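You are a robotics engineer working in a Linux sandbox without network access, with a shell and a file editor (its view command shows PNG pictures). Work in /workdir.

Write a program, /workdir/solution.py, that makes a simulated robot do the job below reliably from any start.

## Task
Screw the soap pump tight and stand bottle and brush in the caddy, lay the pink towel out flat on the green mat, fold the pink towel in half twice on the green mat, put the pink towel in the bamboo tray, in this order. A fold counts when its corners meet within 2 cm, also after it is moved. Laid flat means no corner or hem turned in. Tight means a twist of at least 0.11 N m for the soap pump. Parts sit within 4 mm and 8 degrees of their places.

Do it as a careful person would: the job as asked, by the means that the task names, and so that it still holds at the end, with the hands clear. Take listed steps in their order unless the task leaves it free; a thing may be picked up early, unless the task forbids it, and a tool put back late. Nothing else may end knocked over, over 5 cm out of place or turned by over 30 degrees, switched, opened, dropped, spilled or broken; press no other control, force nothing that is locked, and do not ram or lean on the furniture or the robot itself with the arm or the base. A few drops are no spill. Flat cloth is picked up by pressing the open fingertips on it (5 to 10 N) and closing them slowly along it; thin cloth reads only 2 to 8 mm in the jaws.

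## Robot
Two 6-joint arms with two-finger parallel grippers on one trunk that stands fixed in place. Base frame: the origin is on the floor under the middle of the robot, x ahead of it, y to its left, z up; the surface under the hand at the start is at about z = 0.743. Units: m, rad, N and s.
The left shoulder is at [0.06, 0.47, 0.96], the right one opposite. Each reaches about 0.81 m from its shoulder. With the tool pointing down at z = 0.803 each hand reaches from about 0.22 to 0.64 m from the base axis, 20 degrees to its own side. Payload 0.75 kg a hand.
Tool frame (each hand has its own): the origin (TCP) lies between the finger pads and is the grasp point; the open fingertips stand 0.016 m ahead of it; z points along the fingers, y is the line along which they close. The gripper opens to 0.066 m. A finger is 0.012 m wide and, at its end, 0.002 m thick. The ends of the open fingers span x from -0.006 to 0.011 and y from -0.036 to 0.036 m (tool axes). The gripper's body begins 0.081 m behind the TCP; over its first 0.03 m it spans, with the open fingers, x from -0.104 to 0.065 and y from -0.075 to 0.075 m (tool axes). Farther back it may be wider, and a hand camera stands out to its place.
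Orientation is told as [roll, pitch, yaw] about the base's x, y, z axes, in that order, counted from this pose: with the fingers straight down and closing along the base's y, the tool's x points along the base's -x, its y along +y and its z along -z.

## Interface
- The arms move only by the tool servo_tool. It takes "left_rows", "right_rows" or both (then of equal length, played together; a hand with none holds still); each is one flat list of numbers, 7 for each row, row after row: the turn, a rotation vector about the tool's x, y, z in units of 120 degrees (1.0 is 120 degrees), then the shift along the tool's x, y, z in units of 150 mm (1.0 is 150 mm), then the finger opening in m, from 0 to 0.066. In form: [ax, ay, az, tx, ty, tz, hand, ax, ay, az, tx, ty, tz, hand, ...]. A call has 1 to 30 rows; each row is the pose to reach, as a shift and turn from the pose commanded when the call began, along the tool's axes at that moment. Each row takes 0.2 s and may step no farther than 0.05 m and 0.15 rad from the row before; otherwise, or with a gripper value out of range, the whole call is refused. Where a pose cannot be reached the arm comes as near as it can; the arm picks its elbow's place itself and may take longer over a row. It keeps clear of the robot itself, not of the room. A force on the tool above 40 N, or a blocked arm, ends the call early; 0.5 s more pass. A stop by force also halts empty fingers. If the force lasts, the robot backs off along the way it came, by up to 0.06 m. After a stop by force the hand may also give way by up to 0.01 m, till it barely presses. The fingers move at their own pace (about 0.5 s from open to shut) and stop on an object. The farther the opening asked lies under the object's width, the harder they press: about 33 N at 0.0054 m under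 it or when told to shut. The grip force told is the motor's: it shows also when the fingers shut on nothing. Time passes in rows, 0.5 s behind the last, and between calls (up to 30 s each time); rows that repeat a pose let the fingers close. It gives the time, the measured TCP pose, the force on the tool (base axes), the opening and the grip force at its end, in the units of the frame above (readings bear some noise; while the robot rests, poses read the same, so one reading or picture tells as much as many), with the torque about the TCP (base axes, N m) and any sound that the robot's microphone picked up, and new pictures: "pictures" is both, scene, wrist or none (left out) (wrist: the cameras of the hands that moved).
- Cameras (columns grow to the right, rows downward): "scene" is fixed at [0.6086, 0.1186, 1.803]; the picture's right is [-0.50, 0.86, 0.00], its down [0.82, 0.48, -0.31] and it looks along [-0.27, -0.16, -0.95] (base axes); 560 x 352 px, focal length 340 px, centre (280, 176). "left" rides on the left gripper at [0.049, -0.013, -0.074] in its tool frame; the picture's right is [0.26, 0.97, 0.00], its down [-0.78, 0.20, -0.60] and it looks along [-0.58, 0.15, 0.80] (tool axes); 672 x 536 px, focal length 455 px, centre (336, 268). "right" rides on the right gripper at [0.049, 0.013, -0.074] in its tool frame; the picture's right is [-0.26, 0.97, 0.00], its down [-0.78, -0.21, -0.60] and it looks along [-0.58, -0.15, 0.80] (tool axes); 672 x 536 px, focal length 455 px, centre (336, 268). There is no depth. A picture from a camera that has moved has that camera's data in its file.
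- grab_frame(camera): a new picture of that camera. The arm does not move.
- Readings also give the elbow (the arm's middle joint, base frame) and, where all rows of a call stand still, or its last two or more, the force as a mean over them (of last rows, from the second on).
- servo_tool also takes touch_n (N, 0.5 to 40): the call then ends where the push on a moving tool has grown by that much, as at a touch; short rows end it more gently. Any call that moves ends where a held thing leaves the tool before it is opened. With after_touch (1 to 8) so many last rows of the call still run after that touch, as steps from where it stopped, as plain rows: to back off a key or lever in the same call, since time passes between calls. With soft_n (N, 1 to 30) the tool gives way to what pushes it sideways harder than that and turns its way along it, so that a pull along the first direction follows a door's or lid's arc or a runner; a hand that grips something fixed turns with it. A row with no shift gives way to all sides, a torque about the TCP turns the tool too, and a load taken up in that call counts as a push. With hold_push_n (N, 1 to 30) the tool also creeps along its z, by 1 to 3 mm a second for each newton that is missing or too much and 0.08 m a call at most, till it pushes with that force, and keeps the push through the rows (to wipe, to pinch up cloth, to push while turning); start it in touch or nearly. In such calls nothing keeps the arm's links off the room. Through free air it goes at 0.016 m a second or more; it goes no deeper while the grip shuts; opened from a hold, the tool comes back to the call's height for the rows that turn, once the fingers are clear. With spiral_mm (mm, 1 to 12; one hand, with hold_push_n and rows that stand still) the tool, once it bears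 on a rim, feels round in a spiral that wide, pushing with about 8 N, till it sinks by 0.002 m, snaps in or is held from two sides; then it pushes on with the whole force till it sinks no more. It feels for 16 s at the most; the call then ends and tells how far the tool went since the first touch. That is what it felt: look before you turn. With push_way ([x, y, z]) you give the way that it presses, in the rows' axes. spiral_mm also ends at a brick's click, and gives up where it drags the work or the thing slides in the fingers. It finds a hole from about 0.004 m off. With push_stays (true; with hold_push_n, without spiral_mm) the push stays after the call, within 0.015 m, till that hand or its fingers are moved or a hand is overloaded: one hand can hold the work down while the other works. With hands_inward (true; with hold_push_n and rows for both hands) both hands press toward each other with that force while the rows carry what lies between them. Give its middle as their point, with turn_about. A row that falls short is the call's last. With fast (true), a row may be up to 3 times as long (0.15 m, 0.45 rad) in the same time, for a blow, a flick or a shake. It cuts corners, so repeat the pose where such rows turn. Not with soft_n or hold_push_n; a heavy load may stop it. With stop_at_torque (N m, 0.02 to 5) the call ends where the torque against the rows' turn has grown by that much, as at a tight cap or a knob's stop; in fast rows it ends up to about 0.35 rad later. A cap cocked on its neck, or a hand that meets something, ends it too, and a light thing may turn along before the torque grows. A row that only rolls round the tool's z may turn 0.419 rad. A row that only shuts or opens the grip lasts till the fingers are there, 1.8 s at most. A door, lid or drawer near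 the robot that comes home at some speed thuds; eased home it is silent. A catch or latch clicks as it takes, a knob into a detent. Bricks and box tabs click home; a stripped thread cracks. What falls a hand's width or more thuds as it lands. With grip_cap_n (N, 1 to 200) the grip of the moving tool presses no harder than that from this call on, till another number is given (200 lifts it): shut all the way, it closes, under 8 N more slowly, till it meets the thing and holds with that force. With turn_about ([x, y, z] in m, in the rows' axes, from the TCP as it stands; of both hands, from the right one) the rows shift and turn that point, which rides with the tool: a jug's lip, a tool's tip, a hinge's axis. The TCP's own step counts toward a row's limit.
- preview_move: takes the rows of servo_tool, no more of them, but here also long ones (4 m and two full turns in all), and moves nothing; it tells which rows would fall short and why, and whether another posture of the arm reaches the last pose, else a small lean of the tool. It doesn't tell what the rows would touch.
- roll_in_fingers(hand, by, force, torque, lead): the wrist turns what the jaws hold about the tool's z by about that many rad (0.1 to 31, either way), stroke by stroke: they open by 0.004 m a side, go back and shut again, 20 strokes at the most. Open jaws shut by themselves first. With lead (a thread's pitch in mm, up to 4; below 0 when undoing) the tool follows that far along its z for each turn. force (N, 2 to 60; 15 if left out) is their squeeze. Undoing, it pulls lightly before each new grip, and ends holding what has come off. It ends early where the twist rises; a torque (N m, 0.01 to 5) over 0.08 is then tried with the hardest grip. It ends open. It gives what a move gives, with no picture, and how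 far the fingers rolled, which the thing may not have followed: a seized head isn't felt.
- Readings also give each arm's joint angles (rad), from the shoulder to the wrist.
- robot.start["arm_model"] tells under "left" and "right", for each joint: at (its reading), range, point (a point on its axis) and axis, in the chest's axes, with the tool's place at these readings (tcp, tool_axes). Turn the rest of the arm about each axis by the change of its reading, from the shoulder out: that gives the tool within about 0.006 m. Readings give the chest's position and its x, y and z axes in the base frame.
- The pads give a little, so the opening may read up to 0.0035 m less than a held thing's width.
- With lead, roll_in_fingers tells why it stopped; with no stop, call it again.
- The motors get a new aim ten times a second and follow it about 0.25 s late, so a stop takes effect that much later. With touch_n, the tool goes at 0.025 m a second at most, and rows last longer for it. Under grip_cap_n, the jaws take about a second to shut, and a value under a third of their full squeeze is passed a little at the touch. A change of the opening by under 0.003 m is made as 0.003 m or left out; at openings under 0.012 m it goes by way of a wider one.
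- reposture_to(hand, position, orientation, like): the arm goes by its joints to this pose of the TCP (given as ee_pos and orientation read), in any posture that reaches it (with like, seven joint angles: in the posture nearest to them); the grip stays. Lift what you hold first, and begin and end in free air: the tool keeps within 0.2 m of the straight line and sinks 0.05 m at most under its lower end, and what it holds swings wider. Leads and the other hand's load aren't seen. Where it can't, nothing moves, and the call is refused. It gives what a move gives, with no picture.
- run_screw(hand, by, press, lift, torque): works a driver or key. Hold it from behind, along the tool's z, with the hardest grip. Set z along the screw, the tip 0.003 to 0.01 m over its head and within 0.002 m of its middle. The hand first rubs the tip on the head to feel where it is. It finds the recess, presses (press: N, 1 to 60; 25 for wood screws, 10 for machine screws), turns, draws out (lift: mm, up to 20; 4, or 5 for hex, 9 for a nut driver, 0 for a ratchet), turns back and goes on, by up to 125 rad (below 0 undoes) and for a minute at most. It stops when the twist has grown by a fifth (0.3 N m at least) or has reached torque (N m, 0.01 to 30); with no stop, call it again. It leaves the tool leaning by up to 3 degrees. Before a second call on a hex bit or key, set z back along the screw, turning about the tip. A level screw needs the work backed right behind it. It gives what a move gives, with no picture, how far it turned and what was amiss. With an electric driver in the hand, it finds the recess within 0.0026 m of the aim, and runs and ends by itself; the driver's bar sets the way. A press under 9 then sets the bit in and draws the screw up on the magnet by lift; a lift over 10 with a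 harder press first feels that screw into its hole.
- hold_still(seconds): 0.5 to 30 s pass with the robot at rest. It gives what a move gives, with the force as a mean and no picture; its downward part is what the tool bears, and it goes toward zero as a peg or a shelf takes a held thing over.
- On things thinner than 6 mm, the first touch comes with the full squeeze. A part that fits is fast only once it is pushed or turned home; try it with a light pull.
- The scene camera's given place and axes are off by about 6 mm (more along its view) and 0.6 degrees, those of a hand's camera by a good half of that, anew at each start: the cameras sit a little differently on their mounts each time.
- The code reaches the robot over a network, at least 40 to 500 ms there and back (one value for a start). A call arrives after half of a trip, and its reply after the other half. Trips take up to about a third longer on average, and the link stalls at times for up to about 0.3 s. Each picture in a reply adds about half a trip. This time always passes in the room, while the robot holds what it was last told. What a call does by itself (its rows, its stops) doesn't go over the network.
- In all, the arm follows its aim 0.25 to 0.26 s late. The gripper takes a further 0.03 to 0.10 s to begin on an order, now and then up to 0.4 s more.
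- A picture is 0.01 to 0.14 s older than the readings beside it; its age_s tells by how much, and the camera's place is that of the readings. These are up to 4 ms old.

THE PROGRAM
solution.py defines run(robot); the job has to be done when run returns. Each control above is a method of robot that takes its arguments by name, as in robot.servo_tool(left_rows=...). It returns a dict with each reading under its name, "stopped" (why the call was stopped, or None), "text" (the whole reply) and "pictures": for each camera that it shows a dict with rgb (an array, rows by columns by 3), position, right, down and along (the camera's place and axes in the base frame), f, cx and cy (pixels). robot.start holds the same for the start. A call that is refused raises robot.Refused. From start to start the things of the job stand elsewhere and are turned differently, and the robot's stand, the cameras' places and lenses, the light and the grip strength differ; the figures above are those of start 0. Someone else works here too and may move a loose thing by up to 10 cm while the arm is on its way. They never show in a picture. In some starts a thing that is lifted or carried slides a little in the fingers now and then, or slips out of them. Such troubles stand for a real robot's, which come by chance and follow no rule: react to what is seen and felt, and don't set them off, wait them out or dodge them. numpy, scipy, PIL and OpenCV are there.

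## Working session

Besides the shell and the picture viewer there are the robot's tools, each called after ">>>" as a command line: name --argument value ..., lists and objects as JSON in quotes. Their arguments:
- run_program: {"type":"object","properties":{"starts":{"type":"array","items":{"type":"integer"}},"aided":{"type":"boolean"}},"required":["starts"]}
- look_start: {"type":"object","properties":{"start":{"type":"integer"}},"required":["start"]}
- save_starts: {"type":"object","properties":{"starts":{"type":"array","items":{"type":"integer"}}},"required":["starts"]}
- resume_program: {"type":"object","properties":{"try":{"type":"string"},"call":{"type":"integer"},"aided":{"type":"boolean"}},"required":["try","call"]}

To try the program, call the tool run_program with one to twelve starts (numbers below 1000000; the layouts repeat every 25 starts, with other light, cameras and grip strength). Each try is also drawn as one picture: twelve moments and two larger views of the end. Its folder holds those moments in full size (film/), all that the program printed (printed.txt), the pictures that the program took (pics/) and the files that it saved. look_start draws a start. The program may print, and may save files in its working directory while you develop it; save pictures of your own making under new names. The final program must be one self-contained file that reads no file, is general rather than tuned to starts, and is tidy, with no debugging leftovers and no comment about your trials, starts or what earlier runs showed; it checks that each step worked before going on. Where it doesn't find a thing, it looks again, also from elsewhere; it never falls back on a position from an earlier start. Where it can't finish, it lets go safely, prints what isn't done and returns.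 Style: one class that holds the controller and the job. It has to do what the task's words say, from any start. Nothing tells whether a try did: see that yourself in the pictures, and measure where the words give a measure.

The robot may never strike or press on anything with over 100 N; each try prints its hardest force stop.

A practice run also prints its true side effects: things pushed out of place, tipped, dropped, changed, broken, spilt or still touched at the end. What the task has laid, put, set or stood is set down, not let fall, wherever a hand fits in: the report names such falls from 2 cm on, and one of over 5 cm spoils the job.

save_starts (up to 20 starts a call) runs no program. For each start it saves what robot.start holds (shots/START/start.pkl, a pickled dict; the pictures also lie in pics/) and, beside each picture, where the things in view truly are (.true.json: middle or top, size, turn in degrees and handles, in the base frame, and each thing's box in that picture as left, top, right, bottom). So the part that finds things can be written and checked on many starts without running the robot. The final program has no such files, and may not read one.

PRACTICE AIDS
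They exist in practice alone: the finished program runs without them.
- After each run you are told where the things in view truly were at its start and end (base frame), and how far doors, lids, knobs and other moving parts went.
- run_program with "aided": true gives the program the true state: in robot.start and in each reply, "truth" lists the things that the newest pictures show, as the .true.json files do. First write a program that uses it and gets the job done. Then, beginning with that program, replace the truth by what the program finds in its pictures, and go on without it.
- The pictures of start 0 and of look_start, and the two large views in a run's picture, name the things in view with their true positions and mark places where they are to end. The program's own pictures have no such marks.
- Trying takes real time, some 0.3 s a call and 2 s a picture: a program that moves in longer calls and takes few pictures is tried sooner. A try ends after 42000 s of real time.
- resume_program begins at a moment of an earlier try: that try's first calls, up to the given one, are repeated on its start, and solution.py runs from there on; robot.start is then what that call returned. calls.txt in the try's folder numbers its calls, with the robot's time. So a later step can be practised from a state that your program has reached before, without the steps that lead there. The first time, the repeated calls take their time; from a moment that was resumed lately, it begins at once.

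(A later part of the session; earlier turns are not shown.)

```bash
cd /workdir/dev; cat src/c_cloth.py src/j_motion.py
```

```text
# ---------------------------------------------------------------- the towel in pictures

def finger_mask(view):
    """The part of a hand camera's picture that its own fingers hide."""
    mask = np.zeros(view.rgb.shape[:2], np.uint8)
    if view.name != "scene":
        for edges in finger_edges(view.opening).reshape(2, 3, 2, 3):
            ends = project(view.mount, edges)
            far = ends[:, 0] + 2000 * unit(ends[:, 1] - ends[:, 0])
            cv2.fillConvexPoly(mask, cv2.convexHull(np.int32([ends[0, 0], ends[2, 0], far[0], far[2]])), 1)
    return cv2.dilate(mask, np.ones((13, 13), np.uint8)) > 0


def pink_mask(view):
    bright, red, blue = colours(view.rgb, view.white)
    pink = (red > 0.12) & (red + blue > 0.14) & (blue > -0.12) & (bright * np.expm1(red) > 0.05)
    return (opened(pink, 3) > 0) & ~finger_mask(view)


def cloth_map(views, z):
    """Two maps of the table: where the towel is, and where it surely is not. Later views overrule earlier ones."""
    cloth, bare = np.zeros((2,) + GRID.shape[:2], bool)
    for view in views:
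        pixels = project(view, GRID + z * UP)
        pink = pink_mask(view)
        bright = colours(view.rgb, view.white)[0]
        clear = ((green_mask(view.rgb) > 0) | (bright > 0.5)) & ~finger_mask(view)
        known = cv2.morphologyEx((clear | pink).astype(np.uint8), cv2.MORPH_CLOSE, np.ones((7, 7), np.uint8))
        known = within(pink, pixels) & (sample(known.astype(np.float32), pixels) > 0.99)
        pink = sample(pink.astype(np.float32), pixels) > 0.5
        cloth, bare = np.where(known, pink, cloth), np.where(known, ~pink, bare)
    parts = blobs(cloth, 150)
    if not parts:
        raise Failure("the towel is not in view")
    return binary_fill_holes(parts[0]), bare


def cloth_tip(cloth, direction, near=None):
    """The point of the cloth that lies farthest in a direction, and the way from it into the cloth."""
    points = GRID[cloth]
    if near is not None:
        points = points[norm(points[:, :2] - near[:2]) < 0.06]
    if len(points) < 50:
        raise Failure("the towel's corner is not in view")
    for _ in range(2):
        tip = points[np.argsort(points @ direction)[-3:]].mean(0)
        direction = unit(tip - points[norm(points - tip) < 0.035].mean(0))
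        points = points[norm(points - tip) < 0.05]
    return tip, -direction


def edge_strength(view, start, direction, z):
    """How clearly an edge runs across the cloth from a point, about in a direction."""
    image = np.log(cv2.GaussianBlur(view.rgb.sum(2, dtype=np.float32), (0, 0), 0.6) + 10)
    inside = cv2.erode(pink_mask(view).astype(np.uint8), np.ones((5, 5), np.uint8)).astype(np.float32)
    best = 0.0
    for angle in heading(direction) + np.radians(np.arange(-14, 15, 2)):
        pixels = project(view, at_height(start, z) + np.arange(0.015, 0.1, 0.002)[:, None, None] * level(angle)
                         + np.arange(-0.016, 0.0161, 0.002)[:, None] * level(angle + np.pi / 2))
        weight = sample(inside, pixels).min(1)
        best = max(best, np.ptp(np.diff(sample(image, pixels), axis=1).T @ weight / (weight.sum() + 3)))
    return best


def top_flap(view, middle):
    """Of a towel laid down by two opposite corners: the side on which the upper flap's tip lies, and that tip.

    The upper flap's edge runs on across the lower one from the notch between the two tips."""
    cloth = cloth_map([view], MAT_Z + LAYER)[0]
    tips = {hand: cloth_tip(cloth & (SIDE[hand] * (GRID[..., 1] - middle) > 0), level(np.pi - 0.35 * SIDE[hand]))[0]
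            for hand in HANDS}
    rim = GRID[tuple(np.int32(outline(cloth)).T[::-1])]
    span = tips["left"] - tips["right"]
    share, depth = (rim - tips["right"]) @ span / (span @ span), (rim - tips["right"]) @ np.cross(unit(span), UP)
    notch = rim[np.argmax(np.where((share > 0.2) & (share < 0.8) & (depth < 0.11), depth, -1))]
    hand = max(HANDS, key=lambda hand: edge_strength(view, notch, notch - tips[hand], MAT_Z + LAYER))
    return hand, tips[hand]


def sheet_of(cloth):
    """The smallest rectangle round the cloth: its pose and size, and the cloth's own corners in it."""
    points = GRID[cloth] + MAT_Z * UP
    axes = about_z(wrap(np.radians(cv2.minAreaRect(np.float32(points[:, :2]))[2]), np.pi / 2))
    local = points @ axes
    low, high = np.percentile(local, [0.5, 99.5], axis=0)
    corners = {(i, k): points[np.argsort(local @ [i, k, 0])[-3:]].mean(0) for i in (-1, 1) for k in (-1, 1)}
    return SimpleNamespace(middle=axes @ (low + high) / 2, axes=axes, size=(high - low)[:2] / 0.99 + CELL,
                           corners=corners, points=points, area=len(points) * CELL ** 2)


def corner_angle(sheet, corner):
    """The angle between the cloth's two edges at a corner."""
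    distance = norm(sheet.points - sheet.corners[corner])
    return np.sum((distance > 0.04) & (distance < 0.08)) * CELL ** 2 / ((0.08 ** 2 - 0.04 ** 2) / 2)


def has_open_edge(sheet, side):
    """Whether a whole long edge with two free corners lies on the near (-1) or far (1) side."""
    length = norm(sheet.corners[side, 1] - sheet.corners[side, -1])
    return abs(length - TOWEL[1] + 0.015) < 0.035 and all(1.25 < corner_angle(sheet, (side, k)) < 2.0 for k in (-1, 1))


def lies_flat(sheet):
    """Whether the cloth shows the towel's full size, with four sharp corners."""
    gaps = [norm(corner - sheet.middle - sheet.axes @ [i * TOWEL[0] / 2, k * TOWEL[1] / 2, 0])
            for (i, k), corner in sheet.corners.items()]
    return sheet.area > 0.96 * TOWEL.prod() and max(gaps) < 0.016


def midline(view, sheet, axis, spot, z):
    """How far the line halfway between two opposite edges lies from a spot, as a hand's camera sees them."""
    cloth, bare = cloth_map([view], z)
    edge = (GRID[cloth & (cv2.dilate(bare.view(np.uint8), np.ones((3, 3), np.uint8)) > 0)] - spot) @ sheet.axes
    centre, places = (sheet.middle - spot) @ sheet.axes, []
    for side in (-1, 1):
        near = edge[(np.abs(edge[:, axis] - centre[axis] - side * sheet.size[axis] / 2) < 0.015)
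                    & (np.abs(edge[:, 1 - axis] - centre[1 - axis]) < sheet.size[1 - axis] / 2 - 0.02)]
        if len(near) < 10:
            return centre[axis]
        places.append(np.mean(near[np.argsort(np.abs(near[:, 1 - axis]))[:40], axis]))
    return np.mean(places)


class Job:
    """The controller of both arms, and the steps of the job."""

    def __init__(self, robot):
        self.robot = robot
        self.reading = robot.start
        self.arm = {hand: self.describe_arm(hand) for hand in HANDS}
        self.white = {}
        self.scene_error = np.zeros(6)
        self.mat = None
        self.things = {}
        self.held = None
        self.cargo = None

    def describe_arm(self, hand):
        start, side = self.robot.start, SIDE[hand]
        links = arm_links(start["arm_model"][hand], np.array(start["chest position"]))
        joints = np.delete(start[hand + "_joint angles"], 2)
        right, along = unit(np.array([0.2558 * side, 0.9667, 0])), unit(np.array([-0.577, 0.1526 * side, 0.8024]))
        picture = start["pictures"][hand]
        camera = SimpleNamespace(position=np.array([0.0485, -0.013 * side, -0.074]),
                                 axes=np.c_[right, np.cross(along, right), along], f=picture["f"],
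                                 centre=np.array([picture["cx"], picture["cy"]]) - 0.5)
        return SimpleNamespace(links=links, camera=camera, offset=np.zeros(6), goal=joints, command=joints,
                               way=np.zeros(6), bias=np.zeros((2, 6)), sure=False, opening=start[hand + "_grip_width"])

    # ------------------------------------------------------------ where the arms are

    def read_joints(self, hand):
        """Joint angles as the motors tell them, refined by the more finely resolved pose reading."""
        rough = np.delete(self.reading[hand + "_joint angles"], 2)
        axes = Rotation.from_euler("xyz", self.reading[hand + "_orientation"]).as_matrix() @ DOWNWARD
        fine = inverse(self.arm[hand].links, np.array(self.reading[hand + "_ee_pos"]), axes, rough, -0.1)
        return fine if fine is not None and np.abs(fine - rough).max() < 0.006 else rough

    def joints(self, hand):
        return self.read_joints(hand) + self.arm[hand].offset

    def pose(self, hand):
        return forward(self.arm[hand].links, self.joints(hand))

    def goal(self, hand):
        return forward(self.arm[hand].links, self.arm[hand].goal)

    def width(self, hand):
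        return self.reading[hand + "_grip_width"]

    def solve(self, hand, position, axes, near=None, margin=0.11):
        arm = self.arm[hand]
        return inverse(arm.links, position, axes, arm.goal if near is None else near, margin)

    def outward(self, hand, point):
        return heading(point - self.arm[hand].links.shoulder)

    def within_reach(self, hand, position, axes):
        links = self.arm[hand].links
        slack = links.upper + links.fore - norm(position - links.hand * axes[:, 2] - links.shoulder)
        return slack > 0.015 and self.solve(hand, position, axes) is not None

    # ------------------------------------------------------------ moving

    def line(self, hand, position, axes=None, step=0.035, start=None):
        """Joint angles along a straight line to a pose."""
        joints = self.arm[hand].goal if start is None else start
        origin, first = forward(self.arm[hand].links, joints)
        swing = np.zeros(3) if axes is None else turn_of(axes @ first.T)
        count = 1 + int(max(norm(position - origin) / step, norm(swing) / (3.5 * step)))
        path = []
        for share in np.arange(1, count + 1) / count:
            joints = self.solve(hand, origin + share * (position - origin), turn(share * swing) @ first, joints, 0.06)
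            if joints is None:
                raise Failure(f"the {hand} hand cannot reach {np.round(position, 3)}")
            path.append(joints)
        return path

    def arc(self, hand, joints, step=0.04, start=None):
        """Joint angles along a straight line in joint space."""
        first = self.arm[hand].goal if start is None else start
        poses = [forward(self.arm[hand].links, first + share * (joints - first)) for share in np.linspace(0, 1, 9)]
        pace = max(max(norm(b[0] - a[0]) / step, norm(turn_of(b[1] @ a[1].T)) / (3.4 * step))
                   for a, b in zip(poses, poses[1:]))
        count = 1 + int(max(8 * pace, np.abs(joints - first).max() / 0.25))
        return list(first + np.arange(1, count + 1)[:, None] / count * (joints - first))

    def commands(self, hand, path):
        """The joint commands that make the sagging, sticking joints follow a path."""
        arm = self.arm[hand]
        previous, way, result = self.joints(hand), arm.way, []
        for joints in path:
            way = np.clip(way + (joints - previous) / 0.004, -1, 1)
            sag, band = sag_and_friction(arm.links, joints)
            bias = arm.bias[0] * (1 - way) / 2 + arm.bias[1] * (1 + way) / 2
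            result.append(np.clip(joints - arm.offset - sag + way * band - bias,
                                  arm.links.limits[:, 0] + 0.01, arm.links.limits[:, 1] - 0.01))
            previous = joints
        arm.way = way
        return result

    def follow(self, paths, openings=None, free=True, **options):
        """Plays joint paths of one or both hands together. Returns why the robot stopped, if it did."""
        count = max(len(path) for path in paths.values())
        tracks = {}
        for hand, path in paths.items():
            arm = self.arm[hand]
            path = list(path) + [path[-1]] * (count - len(path))
            wanted = np.broadcast_to((openings or {}).get(hand, arm.opening), count)
            tracks[hand] = np.c_[[arm.command] + self.commands(hand, path), np.r_[wanted[0], wanted]]
            arm.goal, arm.opening = path[-1], float(wanted[-1])
        stopped = self.play(tracks, **options)
        for hand in paths:
            arm = self.arm[hand]
            if stopped or "hold_push_n" in options or "soft_n" in options:
                arm.goal = self.joints(hand)
            elif free:
                error = np.clip(self.joints(hand) - arm.goal, -0.03, 0.03) * (np.abs(arm.way) == 1)
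                arm.bias = np.clip(arm.bias + error * np.where([arm.way < 0, arm.way > 0], 1.0, 0.4), -0.05, 0.05)
        return stopped

    def play(self, tracks, turn_limit=0.145, **options):
        """Sends tracks of joint commands and openings, split into steps and calls that the robot accepts."""
        pieces = 1
        for hand, track in tracks.items():
            poses = [forward(self.arm[hand].links, row[:6]) for row in track]
            pieces = np.maximum(pieces, [1 + int(max(norm(b[0] - a[0]) / 0.048, norm(turn_of(b[1] @ a[1].T)) / turn_limit))
                                         for a, b in zip(poses, poses[1:])])
        times = np.concatenate([k + np.arange(1, n + 1) / n for k, n in enumerate(pieces)])
        for first in range(0, len(times), 30):
            sent, rows = {}, {}
            for hand, track in tracks.items():
                arm = self.arm[hand]
                sent[hand] = np.array([np.interp(times[first:first + 30], np.arange(len(track)), column)
                                       for column in track.T]).T
                origin, frame = forward(arm.links, arm.command)
                rows[hand + "_rows"] = []
                for row in sent[hand]:
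                    position, axes = forward(arm.links, row[:6])
                    rows[hand + "_rows"] += np.r_[turn_of(frame.T @ axes) / np.radians(120),
                                                  (position - origin) @ frame / 0.15, np.clip(row[6], 0, OPEN)].tolist()
            self.reading = self.robot.servo_tool(**rows, **options)
            stopped = self.reading["stopped"] or ("out of reach" if "out of reach" in self.reading["text"] else None)
            for hand in tracks:
                self.track_command(hand, sent[hand][:, :6], stopped, options)
            if stopped:
                return stopped
        return None

    def track_command(self, hand, sent, stopped, options):
        """Works out what the arm is now commanded to, also where a call ended early or gave way."""
        arm = self.arm[hand]
        yielded = "hold_push_n" in options or "soft_n" in options
        if not stopped and not yielded:
            arm.command = sent[-1]
            return
        joints = self.read_joints(hand)
        neutral = joints - sag_and_friction(arm.links, joints)[0]
        command = sent[-1]
        if stopped:
            track = np.vstack([arm.command, sent])
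            dense = np.vstack([np.linspace(a, b, 20) for a, b in zip(track, track[1:])])
            command = dense[np.argmin(norm((dense - neutral) * [1, 1, 1, 0.3, 0.3, 0.3]))]
        if yielded:
            position, axes = forward(arm.links, neutral)
            position = position + axes[:, 2] * (0.009 + options.get("hold_push_n", 0) / 1400)
            estimate = inverse(arm.links, position, forward(arm.links, command)[1], command, -0.1)
            command = neutral if estimate is None else estimate
        arm.command, arm.way, arm.bias, arm.sure = command, np.zeros(6), arm.bias - arm.bias.mean(0), False

    def resync(self, hand):
        """In free air, makes the arm's command exactly what the controller takes it to be."""
        arm = self.arm[hand]
        position, axes = forward(arm.links, arm.command)
        try:
            self.reading = self.robot.reposture_to(
                hand=hand, position=position.tolist(), like=np.insert(arm.command, 2, 0).tolist(),
                orientation=Rotation.from_matrix(axes @ DOWNWARD).as_euler("xyz").tolist())
        except self.robot.Refused:
            return
        arm.bias, arm.sure = arm.bias - arm.bias.mean(0), True

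    def move(self, hand, position, axes=None, opening=None, step=0.035, **options):
        return self.follow({hand: self.line(hand, position, axes, step)},
                           None if opening is None else {hand: opening}, **options)

    def swing(self, hand, position, axes, opening=None):
        """Goes to a pose through free air by the shortest way of the joints."""
        joints = self.solve(hand, position, axes)
        if joints is None:
            raise Failure(f"the {hand} hand cannot reach {np.round(position, 3)}")
        for _ in range(2):
            stopped = self.follow({hand: self.arc(hand, joints)}, None if opening is None else {hand: opening})
            if self.arm[hand].sure:
                break
            self.resync(hand)
        return stopped

    def travel(self, hand, position, axes, opening=None):
        """Goes to a pose over the top of whatever stands on the table."""
        here, frame = self.goal(hand)
        if norm((position - here)[:2]) < 0.03 and norm(turn_of(axes @ frame.T)) < 0.3 and self.arm[hand].sure:
            return self.move(hand, position, axes, opening)
        if here[2] < SAFE_Z - 0.01:
            self.move(hand, self.pulled_in(hand, at_height(here, SAFE_Z), frame), step=0.045)
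        self.swing(hand, self.pulled_in(hand, at_height(position, max(position[2], SAFE_Z)), axes), axes, opening)
        if position[2] < SAFE_Z:
            self.move(hand, position)

    def pulled_in(self, hand, position, axes):
        """A position, brought nearer to the shoulder if it is out of reach."""
        for pull in np.arange(0, 0.15, 0.005):
            nearer = position - pull * level(self.outward(hand, position))
            if self.within_reach(hand, nearer, axes):
                return nearer
        return position

    def settle(self, hand, sideways=0.001, upright=0.003, tries=6):
        """Nudges the command until the tool really stands at its goal."""
        for _ in range(tries):
            error = self.pose(hand)[0] - self.goal(hand)[0]
            if norm(error[:2]) < sideways and abs(error[2]) < upright:
                return
            self.follow({hand: [self.arm[hand].goal]})

    def set_fingers(self, hand, opening, rows=3, **options):
        """Moves the fingers and leaves the arm's command as it is."""
        arm = self.arm[hand]
        arm.opening = opening
        self.play({hand: np.tile(np.r_[arm.command, opening], (rows + 1, 1))}, **options)
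        if "hold_push_n" in options:
            arm.goal = self.joints(hand)
        return self.width(hand)

    def roll(self, hand, angle, pace=0.38, **options):
        """Turns only the last joint, clockwise as the hand sees it. Returns the angle turned, and any stop."""
        arm = self.arm[hand]
        sense, before = arm.links.sense[5], self.read_joints(hand)[5]
        track = np.tile(np.r_[arm.command, arm.opening], (2 + int(abs(angle) / pace), 1))
        track[:, 5] += np.linspace(0, angle * sense, len(track))
        stopped = self.play({hand: track}, 0.41, **options)
        arm.goal = np.r_[arm.goal[:5], self.joints(hand)[5]]
        return (self.read_joints(hand)[5] - before) * sense, stopped

    def roll_room(self, hand):
        """How far the last joint can still be turned back (negative) and on."""
        arm = self.arm[hand]
        return np.sort((arm.links.limits[5] + [0.12, -0.12] - arm.command[5]) * arm.links.sense[5])

    def park(self, *hands):
        self.follow({hand: self.arc(hand, PARK_POSTURE) for hand in hands})

    # ------------------------------------------------------------ cameras

    def hand_view(self, hand, joints):
        camera = self.arm[hand].camera
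        position, axes = forward(self.arm[hand].links, joints)
        return SimpleNamespace(position=position + axes @ camera.position, axes=axes @ camera.axes,
                               f=camera.f, centre=camera.centre, name=hand)

    def look(self, name):
        """A new picture with its camera's corrected place."""
        reply = self.robot.grab_frame(camera=name)
        self.reading = {**self.reading, **reply}
        picture = reply["pictures"][name]
        if name == "scene":
            view = SimpleNamespace(position=np.array(picture["position"]), f=picture["f"], name=name,
                                   axes=np.c_[picture["right"], picture["down"], picture["along"]],
                                   centre=np.array([picture["cx"], picture["cy"]]) - 0.5)
            view = shifted(view, self.scene_error)
        else:
            view = self.hand_view(name, self.joints(name))
            view.opening, view.mount = self.width(name), self.arm[name].camera
        view.rgb, view.white = picture["rgb"], self.white.get(name)
        return view

    def calibrate(self):
        """Finds the mat, the cameras' true places and the joints' zero errors from the mat's edges."""
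        for hand in HANDS:
            self.resync(hand)
        self.follow({hand: self.line(hand, at_height(self.goal(hand)[0], 1.05)) for hand in HANDS},
                    dict.fromkeys(HANDS, OPEN))
        shots = {hand: [] for hand in HANDS}
        for posture in SURVEY_POSTURES:
            self.follow({hand: self.arc(hand, posture) + [posture] for hand in HANDS})
            for hand in HANDS:
                rgb = self.look(hand).rgb
                shots[hand].append((self.read_joints(hand), rgb, *mat_border(rgb, 5)))
        self.park(*HANDS)
        scene = self.look("scene")
        border, table = mat_border(scene.rgb, 3)
        if len(border) < 30:
            raise Failure("the green mat is not in view")
        self.white["scene"] = np.median(table, 0)
        for hand in HANDS:
            table = np.vstack([shot[3] for shot in shots[hand]])
            self.white[hand] = np.median(table, 0)
            mean = np.mean([shot[1][..., 1] for shot in shots[hand]], 0, dtype=np.float32)
            self.arm[hand].camera = fit_mount(self.arm[hand].camera, cv2.GaussianBlur(mean, (0, 0), 1))
        self.fit_arms(shots, scene, border)

    def fit_arms(self, shots, scene, border):
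        flat = on_plane(scene, border, MAT_Z)[:, :2]
        middle, size, angle = cv2.minAreaRect(flat.astype(np.float32))
        first = np.r_[middle, wrap(np.radians(angle) + (size[0] > size[1]) * np.pi / 2, np.pi)]
        cameras = {hand: self.arm[hand].camera for hand in HANDS}
        spread = np.r_[[0.05] * 3, [0.008] * 3, [0.01] * 3,
                       ([0.02, 0.008, 0.008, 0.03, 0.03, 0.04] + [0.0003] * 3 + [0.002] * 3) * 2]

        def misfit(x):
            mat = first + x[:3]
            parts = [x / spread * 3, border_misfit(shifted(scene, x[3:9]), border, mat)]
            for hand, own in zip(HANDS, x[9:].reshape(2, 12)):
                self.arm[hand].camera = shifted(cameras[hand], own[6:])
                parts += [border_misfit(self.hand_view(hand, joints + own[:6]), pixels[::2], mat)
                          for joints, _, pixels, _ in shots[hand]]
            return np.concatenate(parts)

        def robust(x, scale):
            values = misfit(x)
            seen = values[len(x):]
            return np.r_[values[:len(x)], np.sign(seen) * scale * np.sqrt(np.log1p((seen / scale) ** 2))]

        x = np.zeros(len(spread))
        for scale in (20, 5, 1.5):
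            x = least_squares(robust, x, args=(scale,), x_scale=spread, max_nfev=12).x
        if np.median(np.abs(misfit(x))) > 1.5:
            raise Failure("the cameras do not agree on where the mat is")
        self.mat, self.scene_error = first + x[:3], x[3:9]
        for hand, own in zip(HANDS, x[9:].reshape(2, 12)):
            self.arm[hand].offset = own[:6]
            self.arm[hand].goal = self.arm[hand].goal + own[:6]
```

```bash
cd /workdir/dev; cat src/m_things.py
```

```text
    # ------------------------------------------------------------ finding the small things

    def drawn(self, view, *shapes):
        """The part of a picture that these things cover, with a margin."""
        parts = [placed(self.things[shape.name], part) for shape in shapes if shape.name in self.things
                 for part in shape.parts + shape.bulk]
        return cv2.dilate(silhouette(view, parts).view(np.uint8), np.ones((7, 7), np.uint8)) > 0

    def notice(self, view, shape, track=False):
        """Notes where a thing rests, if a picture shows it. Tracking, its last pose is tried first."""
        last = self.things.get(shape.name)
        hidden = self.drawn(view, *{PUMP.name: [CADDY], CADDY.name: [DISPENSER]}.get(shape.name, []))
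        pose, quality = fit_outline(view, shape, last, ON_TABLE, hidden) if track else (None, 0)
        if quality < 0.75:
            pose = find(view, shape, self.mat, hidden)
            if pose is not None and shape in (PUMP, DISPENSER) and pose[1][2, 2] > 0.9 and view.name != "scene":
                pose = pose[0], facing_nozzle(view, pose[0] + (shape is DISPENSER) * SCREWED)
        if pose is not None:
            self.things[shape.name] = pose
        self.seen(shape, pose, quality)
        return pose is not None

    def middle(self, shape):
        return placed(self.things[shape.name], shape.middle)

    def upright(self, shape):
        return self.things[shape.name][1][2, 2] > 0.9

    def locate(self, shape):
        """Looks for a thing where it was last, then with the scene camera, then all over the table."""
        def close_look(spot):
            distance = norm((spot - self.arm["left"].links.shoulder)[:2])
            return self.notice(self.watch("left", spot, 0.3, np.clip(2 * distance - 0.45, 0, 0.4)), shape)

        if shape.name in self.things and close_look(self.middle(shape)):
            return
        self.park("left")
        if self.notice(self.look("scene"), shape) and close_look(self.middle(shape)):
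            return
        for x, y in ((0.3, 0.4), (0.47, 0.4), (0.64, 0.4), (0.64, 0.22), (0.47, 0.22), (0.3, 0.22), (0.3, 0.03), (0.47, 0.03)):
            if close_look(np.array([x, y, TABLE_Z + 0.03])) and close_look(self.middle(shape)):
                return
        raise Failure(f"the {shape.name} was not found")

    # ------------------------------------------------------------ taking, carrying and setting down

    def columns(self, but):
        """Upright cylinders (x, y, top, radius) that hold the small things, except one."""
        return np.array([[*placed(pose, np.array(middle)) + radius * UP, radius] for name, pose in self.things.items()
                         if SHAPES[name] is not but for middle, radius in SHAPES[name].columns]).reshape(-1, 4)

    def has_room(self, position, axes, opening, shape, margin, hand="left"):
        """Whether a hand can come to a pose from above without touching anything but a thing."""
        if not all(self.within_reach(hand, position + rise * UP, axes) for rise in (0, 0.035)):
            return False
        points, columns = placed((position, axes), gripper_points(opening)), self.columns(shape)
        beside = norm(points[:, None, :2] - columns[:, :2]) - columns[:, 3]
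        platform = np.maximum(points[:, 0] - PLATFORM_X, points[:, 2] - PLATFORM_Z)
        return (np.all(np.maximum(beside, 2 * (points[:, 2:] - columns[:, 2])) > margin) and platform.min() > margin
                and points[:, 2].min() > ground_height(self.mat, position) + 0.001)

    def upright_grips(self, shape, feet, grip, opening):
        """Tool poses with one common lean that hold a round thing standing at each of several places."""
        for margin in (0.014, 0.007, 0.0):
            for lean in np.radians(sorted(range(-32, 53, 4), key=lambda lean: abs(lean - 1))):
                poses = []
                for foot in feet:
                    frames = (tool_axes(self.outward("left", foot) + spin, lean)
                              for spin in np.radians(sorted(range(-135, 136, 15), key=abs)))
                    options = ((foot + grip[0] * UP - axes @ [PAD_X, 0, grip[1]], axes) for axes in frames)
                    poses.append(next((pose for pose in options if self.has_room(*pose, opening, shape, margin)), None))
                if all(poses):
                    return poses
        raise Failure(f"there is no room to hold the {shape.name}")

    def collar_grip(self, shape, pose, height):
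        """A tool pose over the pump's collar, with the nozzle between the fingers."""
        out = self.outward("left", pose[0])
        for lean in np.radians(np.arange(0, 30, 4)):
            for flip in (0, np.pi):
                axes = tool_axes(out + flip + wrap(heading(pose[1][:, 0]) - out, np.pi), lean, out)
                if self.upright(shape) and self.has_room(pose[0] + height * UP, axes, 0.055, shape, 0.002):
                    return pose[0] + height * UP, axes
        raise Failure(f"there is no room to hold the {shape.name}")

    def take(self, shape, plan, opening, force, hover):
        """Grips a thing with the left hand as a plan for its pose says, following it if it is moved meanwhile."""
        for _ in range(4):
            position, axes = plan(self.things[shape.name])
            self.travel("left", self.pulled_in("left", position - hover * axes[:, 2] + 0.012 * axes[:, 0], axes), axes, opening)
            for _ in range(2):
                if not self.notice(self.look("left"), shape, track=True):
                    self.locate(shape)
                    break
                target, frame = plan(self.things[shape.name])
                if norm(target - position) > 0.012 or norm(turn_of(frame @ axes.T)) > 0.3:
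                    break
                position, axes = target, frame
                self.move("left", position - 0.8 * hover * axes[:, 2], axes)
            else:
                return self.close_on(shape, position, axes, force)
        raise Failure(f"the {shape.name} could not be approached")

    def close_on(self, shape, position, axes, force):
        """The last stretch of a grip, corrected by a look between the fingers."""
        expected = self.things[shape.name]
        stopped = self.move("left", position, axes, step=0.012)
        pose, quality = fit_outline(self.look("left"), shape, expected, CLOSE_BY, reach=0.005)
        self.seen(shape, pose, quality)
        if stopped or quality < 0.4:
            raise Failure(f"the {shape.name} is not between the fingers")
        shift = placed(pose, shape.middle) - placed(expected, shape.middle)
        self.move("left", position + np.clip(shift, [-0.01, -0.01, 0], 0.01))
        self.settle("left", 0.0012, 0.002, 4)
        origin, frame = in_frame(self.pose("left"), pose)
        width = self.set_fingers("left", 0.0, 7, grip_cap_n=force)
        self.say("grip", shape.name, mm(width), mm(origin))
        if abs(width - shape.width) > 0.005:
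            raise Failure(f"the {shape.name} could not be gripped")
        self.held = origin - np.array([0, origin[1] - frame[1, 2] * (origin @ frame[:, 2]), 0]), frame
        self.cargo, self.things[shape.name] = shape, pose

    def foot(self):
        return placed(self.pose("left"), self.held[0])

    def check_hold(self):
        shape = self.cargo
        self.things[shape.name] = compose(self.pose("left"), self.held)
        if self.width("left") < shape.width - 0.008:
            self.cargo = None
            raise Failure(f"the {shape.name} slipped from the fingers")

    def turned_like(self, axes):
        """The left tool's axes, turned about the vertical to face the way these do."""
        first = self.goal("left")[1]
        return about_z(heading((axes @ first.T)[:, 0])) @ first

    def carry(self, position, axes):
        """Carries the held thing to above a tool pose, by the way on which it can stay lowest."""
        shape, (start, first) = self.cargo, self.goal("left")
        columns, swing = self.columns(shape), heading((axes @ first.T)[:, 0])
        spin = self.spin("left") + swing - wrap(self.outward("left", position) - self.outward("left", start))
        swing += wrap(spin) - spin
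        body = placed(compose((start, first), self.held), np.vstack(shape.parts + shape.bulk))
        under, radius = start[2] - body[:, 2].min(), norm((body - self.foot())[:, :2]).max()
        shares = np.linspace(0, 1, 2 + int(max(norm(position - start) / 0.022, abs(swing) / 0.12)))
        frames = [about_z(share * swing) @ first for share in shares]
        aside = np.cross(unit(at_height(position - start, 0)), UP)
        options = []
        for bow in np.linspace(-0.16, 0.16, 9):
            points = start + shares[:, None] * (position - start) + bow * np.sin(np.pi * shares)[:, None] * aside
            feet = points + [frame @ self.held[0] for frame in frames]
            near = norm(feet[:, None, :2] - columns[:, :2]) < columns[:, 3] + radius + 0.02
            floor = np.where(near, columns[:, 2], MAT_Z).max(1, initial=MAT_Z) + 0.015 + under
            floor[-1] = max(floor[-1], position[2])
            points[:, 2] = (floor - 0.02 * np.maximum(np.abs(np.subtract.outer(*[np.arange(len(floor))] * 2)) - 1, 0)).max(1)
            fine = all(self.has_room(point, frame, shape.width, shape, 0.004) for point, frame in zip(points[1:-1], frames[1:-1]))
            options.append((points[:, 2].mean() + 0.05 * abs(bow) + (not fine), points))
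        cost, points = min(options, key=lambda option: option[0])
        if cost > 1.5:
            points = options[4][1]
            points[:, 2] = np.maximum(points[:, 2], columns[:, 2].max() + 0.015 + under)
        path = []
        for point, frame in zip(points, frames):
            path += self.line("left", self.pulled_in("left", point, frame), frame, 0.033, path[-1] if path else None)
        stopped = self.follow({"left": path})
        self.check_hold()
        if stopped:
            raise Failure(f"the way of the {shape.name} was blocked")

    def put_down(self, foot, axes=None):
        """Carries the held thing's foot to a spot of the mat and sets it down there."""
        here, first = self.goal("left")
        if axes is None:
            swing = self.outward("left", foot) - self.outward("left", here) - self.spin("left")
            frames = [about_z(swing + extra) @ first for extra in np.radians(sorted(range(-135, 136, 15), key=abs))]
            axes = next((frame for frame in frames
                         if self.has_room(foot - frame @ self.held[0], frame, OPEN, self.cargo, 0.005)), frames[0])
        self.carry(foot - axes @ self.held[0], axes)
        self.set_down(foot - axes @ self.held[0])

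    def set_down(self, position):
        """Lowers what the left hand holds until it rests, and lets go."""
        shape = self.cargo
        self.move("left", position + 0.008 * UP, step=0.01)
        self.settle("left", 0.003, 0.002, 2)
        self.check_hold()
        self.move("left", position - 0.001 * UP, step=0.003, free=False)
        self.things[shape.name] = compose((position, self.goal("left")[1]), self.held)
        self.let_go()

    def let_go(self):
        """Opens the left hand and draws it back from what stands between its fingers."""
        self.cargo = None
        self.set_fingers("left", min(OPEN, max(self.arm["left"].opening, self.width("left") + 0.022)), 4)
        here, axes = self.goal("left")
        if here[2] < SAFE_Z:
            self.move("left", self.pulled_in("left", here - 0.07 * axes[:, 2], axes), step=0.02)

    def recover(self):
        """After a step has failed: sets down what is held, and gets both hands clear."""
        if self.cargo:
            lying = not self.upright(self.cargo)
            spot = LYING_SPOT + 0.02 * UP if lying else BOTTLE_SPOT if self.cargo in (BOTTLE, DISPENSER) else STANDING_SPOT
            try:
                self.put_down(spot)
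            except Failure:
                pass
        self.let_go()
        if self.goal("right")[0][2] < SAFE_Z:
            self.release_bottle()

    def persist(self, step, *arguments, attempts=4):
        """Does a step, and begins it anew where it fails."""
        for attempt in range(attempts):
            try:
                return step(*arguments)
            except Failure as failure:
                self.say("RETRY", failure)
                self.recover()
                if attempt == attempts - 1:
                    raise

    # ------------------------------------------------------------ fitting one thing into another

    def sight(self, base, mouth):
        """Measures the held thing and another in one picture. Returns the offset from its foot to a spot of the other."""
        shape, view = self.cargo, self.look("left")
        self.check_hold()
        pose, quality = fit_outline(view, shape, self.things[shape.name], IN_HAND, reach=0.005)
        self.seen(shape, pose, quality, self.things[shape.name])
        if quality > 0.6:
            self.things[shape.name], self.held = pose, in_frame(self.pose("left"), pose)
        hidden = self.drawn(view, *(other for other in SHAPES.values() if other not in (base, CADDY)))
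        pose, quality = fit_outline(view, base, self.things[base.name], CLOSE_BY * [1, 1, 0.5, 1, 1, 0.3], hidden)
        self.seen(base, pose, quality, self.things[base.name])
        if quality > 0.3:
            self.things[base.name] = pose
        return placed(self.things[base.name], mouth) - self.foot(), quality

    def press_down(self, distance):
        """Lowers the left hand in short steps straight over its spot, until it has gone so far or bears on something."""
        spot = self.goal("left")[0]
        aim = spot.copy()
        for height in np.arange(0.004, distance + 0.008, 0.004):
            aim[2] = spot[2] - height
            stopped = self.move("left", aim, step=0.0021, free=False)
            drift = self.pose("left")[0] - at_height(spot, aim[2])
            if stopped or drift[2] > 0.006:
                return
            aim -= np.clip(0.5 * drift, -0.0008, 0.0008)

    def seat(self, base, mouth, axes, depth, play, aside=0.0):
        """Brings the held thing's foot over an opening of another thing and lowers it in by a depth."""
        def aim(offset):
            frame = self.goal("left")[1]
            frame = turn(turn_between((frame @ self.held[1])[:, 2], UP)) @ frame
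            return placed(self.things[base.name], mouth) + offset - frame @ self.held[0], frame

        axes = self.turned_like(axes)
        self.carry(placed(self.things[base.name], mouth) + 0.025 * UP + aside * axes[:, 0] - axes @ self.held[0], axes)
        self.set_fingers("left", 0.0, 4)
        if self.sight(base, mouth)[1] < 0.3:
            raise Failure(f"the {base.name} is not where it was")
        for nudge in ([0, 0, 0], [0, 0, 0], [1, 0, 0], [-1, 0, 0], [0, 1, 0], [0, -1, 0]):
            self.move("left", *aim(0.014 * UP), step=0.02)
            self.sight(base, mouth)
            self.move("left", *aim(0.005 * UP + play * axes @ nudge), step=0.005)
            self.settle("left", 0.0006, 0.003, 6)
            self.say("settled", mm(self.pose("left")[0] - self.goal("left")[0])); self.truth_line(self.cargo, base)
            self.press_down(depth + 0.005)
            sunk = self.sight(base, mouth)[0]
            self.say("sunk", mm(sunk)); self.truth_line(self.cargo, base)
            if sunk[2] > 0.3 * depth:
                return
        raise Failure(f"the {self.cargo.name} does not go into its place")

    # ------------------------------------------------------------ the pump, the bottle and the brush

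    def fetch_bottle(self):
        """Stands the bottle on the mat, where both hands reach it."""
        def grips(pose):
            return self.upright_grips(BOTTLE, [pose[0], BOTTLE_SPOT], (0.06, 0.0), OPEN)

        self.take(BOTTLE, lambda pose: grips(pose)[0], OPEN, 25, 0.085)
        self.put_down(BOTTLE_SPOT)

    def lay_pump(self):
        """Lays the pump on the mat with its head pointing away from the left shoulder."""
        def plan(pose):
            collar, along = placed(pose, 0.011 * UP), heading(pose[1][:, 2])
            out = self.outward("left", collar)
            for margin in (0.008, 0.0):
                for off, lean in sorted(((off, lean) for off in (0, -15, 15, -30, 30, -75, 75) for lean in range(0, 45, 4)),
                                        key=lambda option: 1.5 * abs(option[0]) + option[1]):
                    axes = tool_axes(along + np.radians(off), np.radians(lean), out)
                    for rise in (0.0, 0.003, 0.006):
                        position = collar + rise * UP - axes @ [PAD_X, 0, 0.007]
                        if self.has_room(position, axes, 0.048, PUMP, margin):
                            return position, axes
            raise Failure("there is no room to hold the soap pump")

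        self.take(PUMP, plan, 0.048, 15, 0.06)
        swing = about_z(self.outward("left", LYING_SPOT) - heading(self.things[PUMP.name][1][:, 2]))
        self.put_down(LYING_SPOT + 0.0195 * UP, swing @ self.goal("left")[1])

    def stand_pump(self):
        """Takes the lying pump with the hand leaning back, and swings it upright."""
        pose = self.things[PUMP.name]
        axes = tool_axes(heading(pose[1][:, 2]), np.radians(-38))
        position = placed(pose, 0.0125 * UP) - axes @ [PAD_X, 0, 0.008]
        self.travel("left", position - 0.04 * axes[:, 2], axes, 0.05)
        self.close_on(PUMP, position, axes, 10)
        frame = tool_axes(self.outward("left", STANDING_SPOT), np.radians(50))
        rim = placed(self.held, lathed((15.7, 0)))
        end = at_height(STANDING_SPOT - frame @ self.held[0], MAT_Z - (rim @ frame.T)[:, 2].min())
        path = self.line("left", position + 0.03 * UP)
        self.follow({"left": path + self.line("left", end + 0.025 * UP, frame, start=path[-1])})
        self.set_down(end)

    def hold_bottle(self, shape):
        """The right hand grips the bottle from the side."""
        pose = self.things[shape.name]
        axes = tool_axes(self.outward("right", pose[0]) + 0.35, np.radians(85))
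        grip = 0.066 * UP - axes @ [PAD_X, 0, 0.004]
        self.travel("right", pose[0] + grip - 0.08 * axes[:, 2] + 0.005 * UP, axes, OPEN)
        for back in (0.04, 0.0):
            pose, quality = fit_outline(self.look("right"), shape, pose, CLOSE_BY * [1, 1, 1.5, 3, 3, 1], reach=0.012)
            self.seen(shape, pose, quality, self.things[shape.name])
            if quality < 0.35:
                raise Failure("the soap bottle is not where it was")
            self.move("right", pose[0] + grip - back * axes[:, 2], step=0.012)
        self.settle("right", tries=3)
        if abs(self.set_fingers("right", 0.0, 7, grip_cap_n=25) - BOTTLE.width) > 0.005:
            raise Failure("the soap bottle could not be held")

    def release_bottle(self):
        self.set_fingers("right", OPEN)
        here, axes = self.goal("right")
        self.move("right", here - 0.08 * axes[:, 2], step=0.02)
        self.move("right", at_height(self.goal("right")[0], SAFE_Z))
        self.park("right")

    def put_on_pump(self):
        """Brings the bottle and the pump to the mat, and seats the pump on the bottle's neck."""
        self.locate(BOTTLE)
        if norm((self.things[BOTTLE.name][0] - BOTTLE_SPOT)[:2]) > 0.02:
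            self.fetch_bottle()
        for _ in range(4):
            self.locate(PUMP)
            pose = self.things[PUMP.name]
            if self.upright(PUMP):
                break
            aside = wrap(heading(pose[1][:, 2]) - self.outward("left", LYING_SPOT))
            if abs(aside) < 0.3 and norm((pose[0] - LYING_SPOT)[:2]) < 0.025:
                self.stand_pump()
            else:
                self.lay_pump()
        self.take(PUMP, lambda pose: self.collar_grip(PUMP, pose, COLLAR_GRIP), 0.055, 30, 0.065)
        self.hold_bottle(BOTTLE)
        self.seat(BOTTLE, NECK, tool_axes(self.outward("left", BOTTLE_SPOT) + 0.5), 0.0065, 0.0012)
        del self.things[PUMP.name]
        self.things[DISPENSER.name] = self.things.pop(BOTTLE.name)

    def take_dispenser(self):
        self.take(DISPENSER, lambda pose: self.collar_grip(DISPENSER, pose, SCREWED[2] + COLLAR_GRIP), 0.055, 30, 0.06)

    def regrip_collar(self, spot, back):
        """Opens the left hand, turns it back by an angle, and takes the collar anew with the fingers upright."""
        position = at_height(spot, self.pose("left")[0][2])
        self.set_fingers("left", OPEN)
        self.move("left", position, self.unleaned("left"))
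        self.roll("left", -back)
        if not self.arm["left"].sure:
            self.resync("left")
        self.move("left", position, self.unleaned("left"))
        self.settle("left", 0.0012, 0.002, 3)
        if abs(self.set_fingers("left", 0.0, 6, grip_cap_n=30) - PUMP.width) > 0.005:
            raise Failure("the soap pump could not be gripped")
        self.move("left", position - 0.003 * UP, free=False)

    def tighten(self, spot):
        """Screws the seated pump tight. The hand goes back by half turns, which keep the nozzle between its fingers."""
        if norm(self.goal("left")[1][:2, 2]) > 0.05:
            self.regrip_collar(spot, 0.0)
        stops = 0
        for _ in range(16):
            turned, stopped = self.roll("left", self.roll_room("left")[1], 0.2, stop_at_torque=0.2)
            self.say("stroke %.2f" % turned, mm(self.pose("left")[0]), mm(self.width("left")), (stopped or "")[:90]); self.truth_line(PUMP, BOTTLE)
            if self.width("left") < PUMP.width - 0.005:
                raise Failure("the soap pump slipped from the fingers")
            stops = stops + 1 if stopped and turned < 0.6 else int(bool(stopped))
            if stops == 2:
                return
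            if not stopped or self.roll_room("left")[1] < 1.0:
                self.regrip_collar(spot, np.pi)
        raise Failure("the soap pump does not get tight")

    def screw_on_pump(self):
        if DISPENSER.name in self.things:
            self.locate(DISPENSER)
            self.take_dispenser()
            self.cargo = None
            self.hold_bottle(DISPENSER)
        else:
            self.put_on_pump()
            self.cargo = None
        self.state("on")
        self.tighten(self.foot())
        self.let_go()
        self.release_bottle()

    def stand_in_caddy(self, shape):
        def hole():
            return placed(self.things[CADDY.name], HOLES[shape.name])

        def grips(pose):
            return self.upright_grips(shape, [pose[0], hole() - 0.024 * UP], (0.055, 0.006), 0.05)

        self.locate(CADDY)
        self.locate(shape)
        if shape is BRUSH:
            self.things[DISPENSER.name] = placed(self.things[CADDY.name], HOLES[DISPENSER.name] - 0.026 * UP), np.eye(3)
            self.take(shape, lambda pose: grips(pose)[0], 0.05, 25, 0.06)
            axes = grips(self.things[shape.name])[1][1]
        else:
            self.take_dispenser()
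            out = self.outward("left", hole())
            axes = tool_axes(out + wrap(heading(self.things[CADDY.name][1][:, 1]) - out, np.pi))
        self.seat(CADDY, HOLES[shape.name], axes, 0.026, 0.003, 0.03)
        self.let_go()
        pose, quality = fit_outline(self.look("left"), shape, (hole() - 0.026 * UP, np.eye(3)), CLOSE_BY)
        self.seen(shape, pose, quality, (hole() - 0.026 * UP,))
        if quality < 0.5 or norm(pose[0] - hole() + 0.026 * UP) > 0.012:
            raise Failure(f"the {shape.name} does not stand in the caddy")

    def fill_caddy(self):
        scene = self.look("scene")
        for shape in (CADDY, BOTTLE, BRUSH, PUMP):
            self.notice(scene, shape)
        self.persist(self.screw_on_pump)
        self.state("tight")
        self.persist(self.stand_in_caddy, DISPENSER)
        self.persist(self.stand_in_caddy, BRUSH)
```

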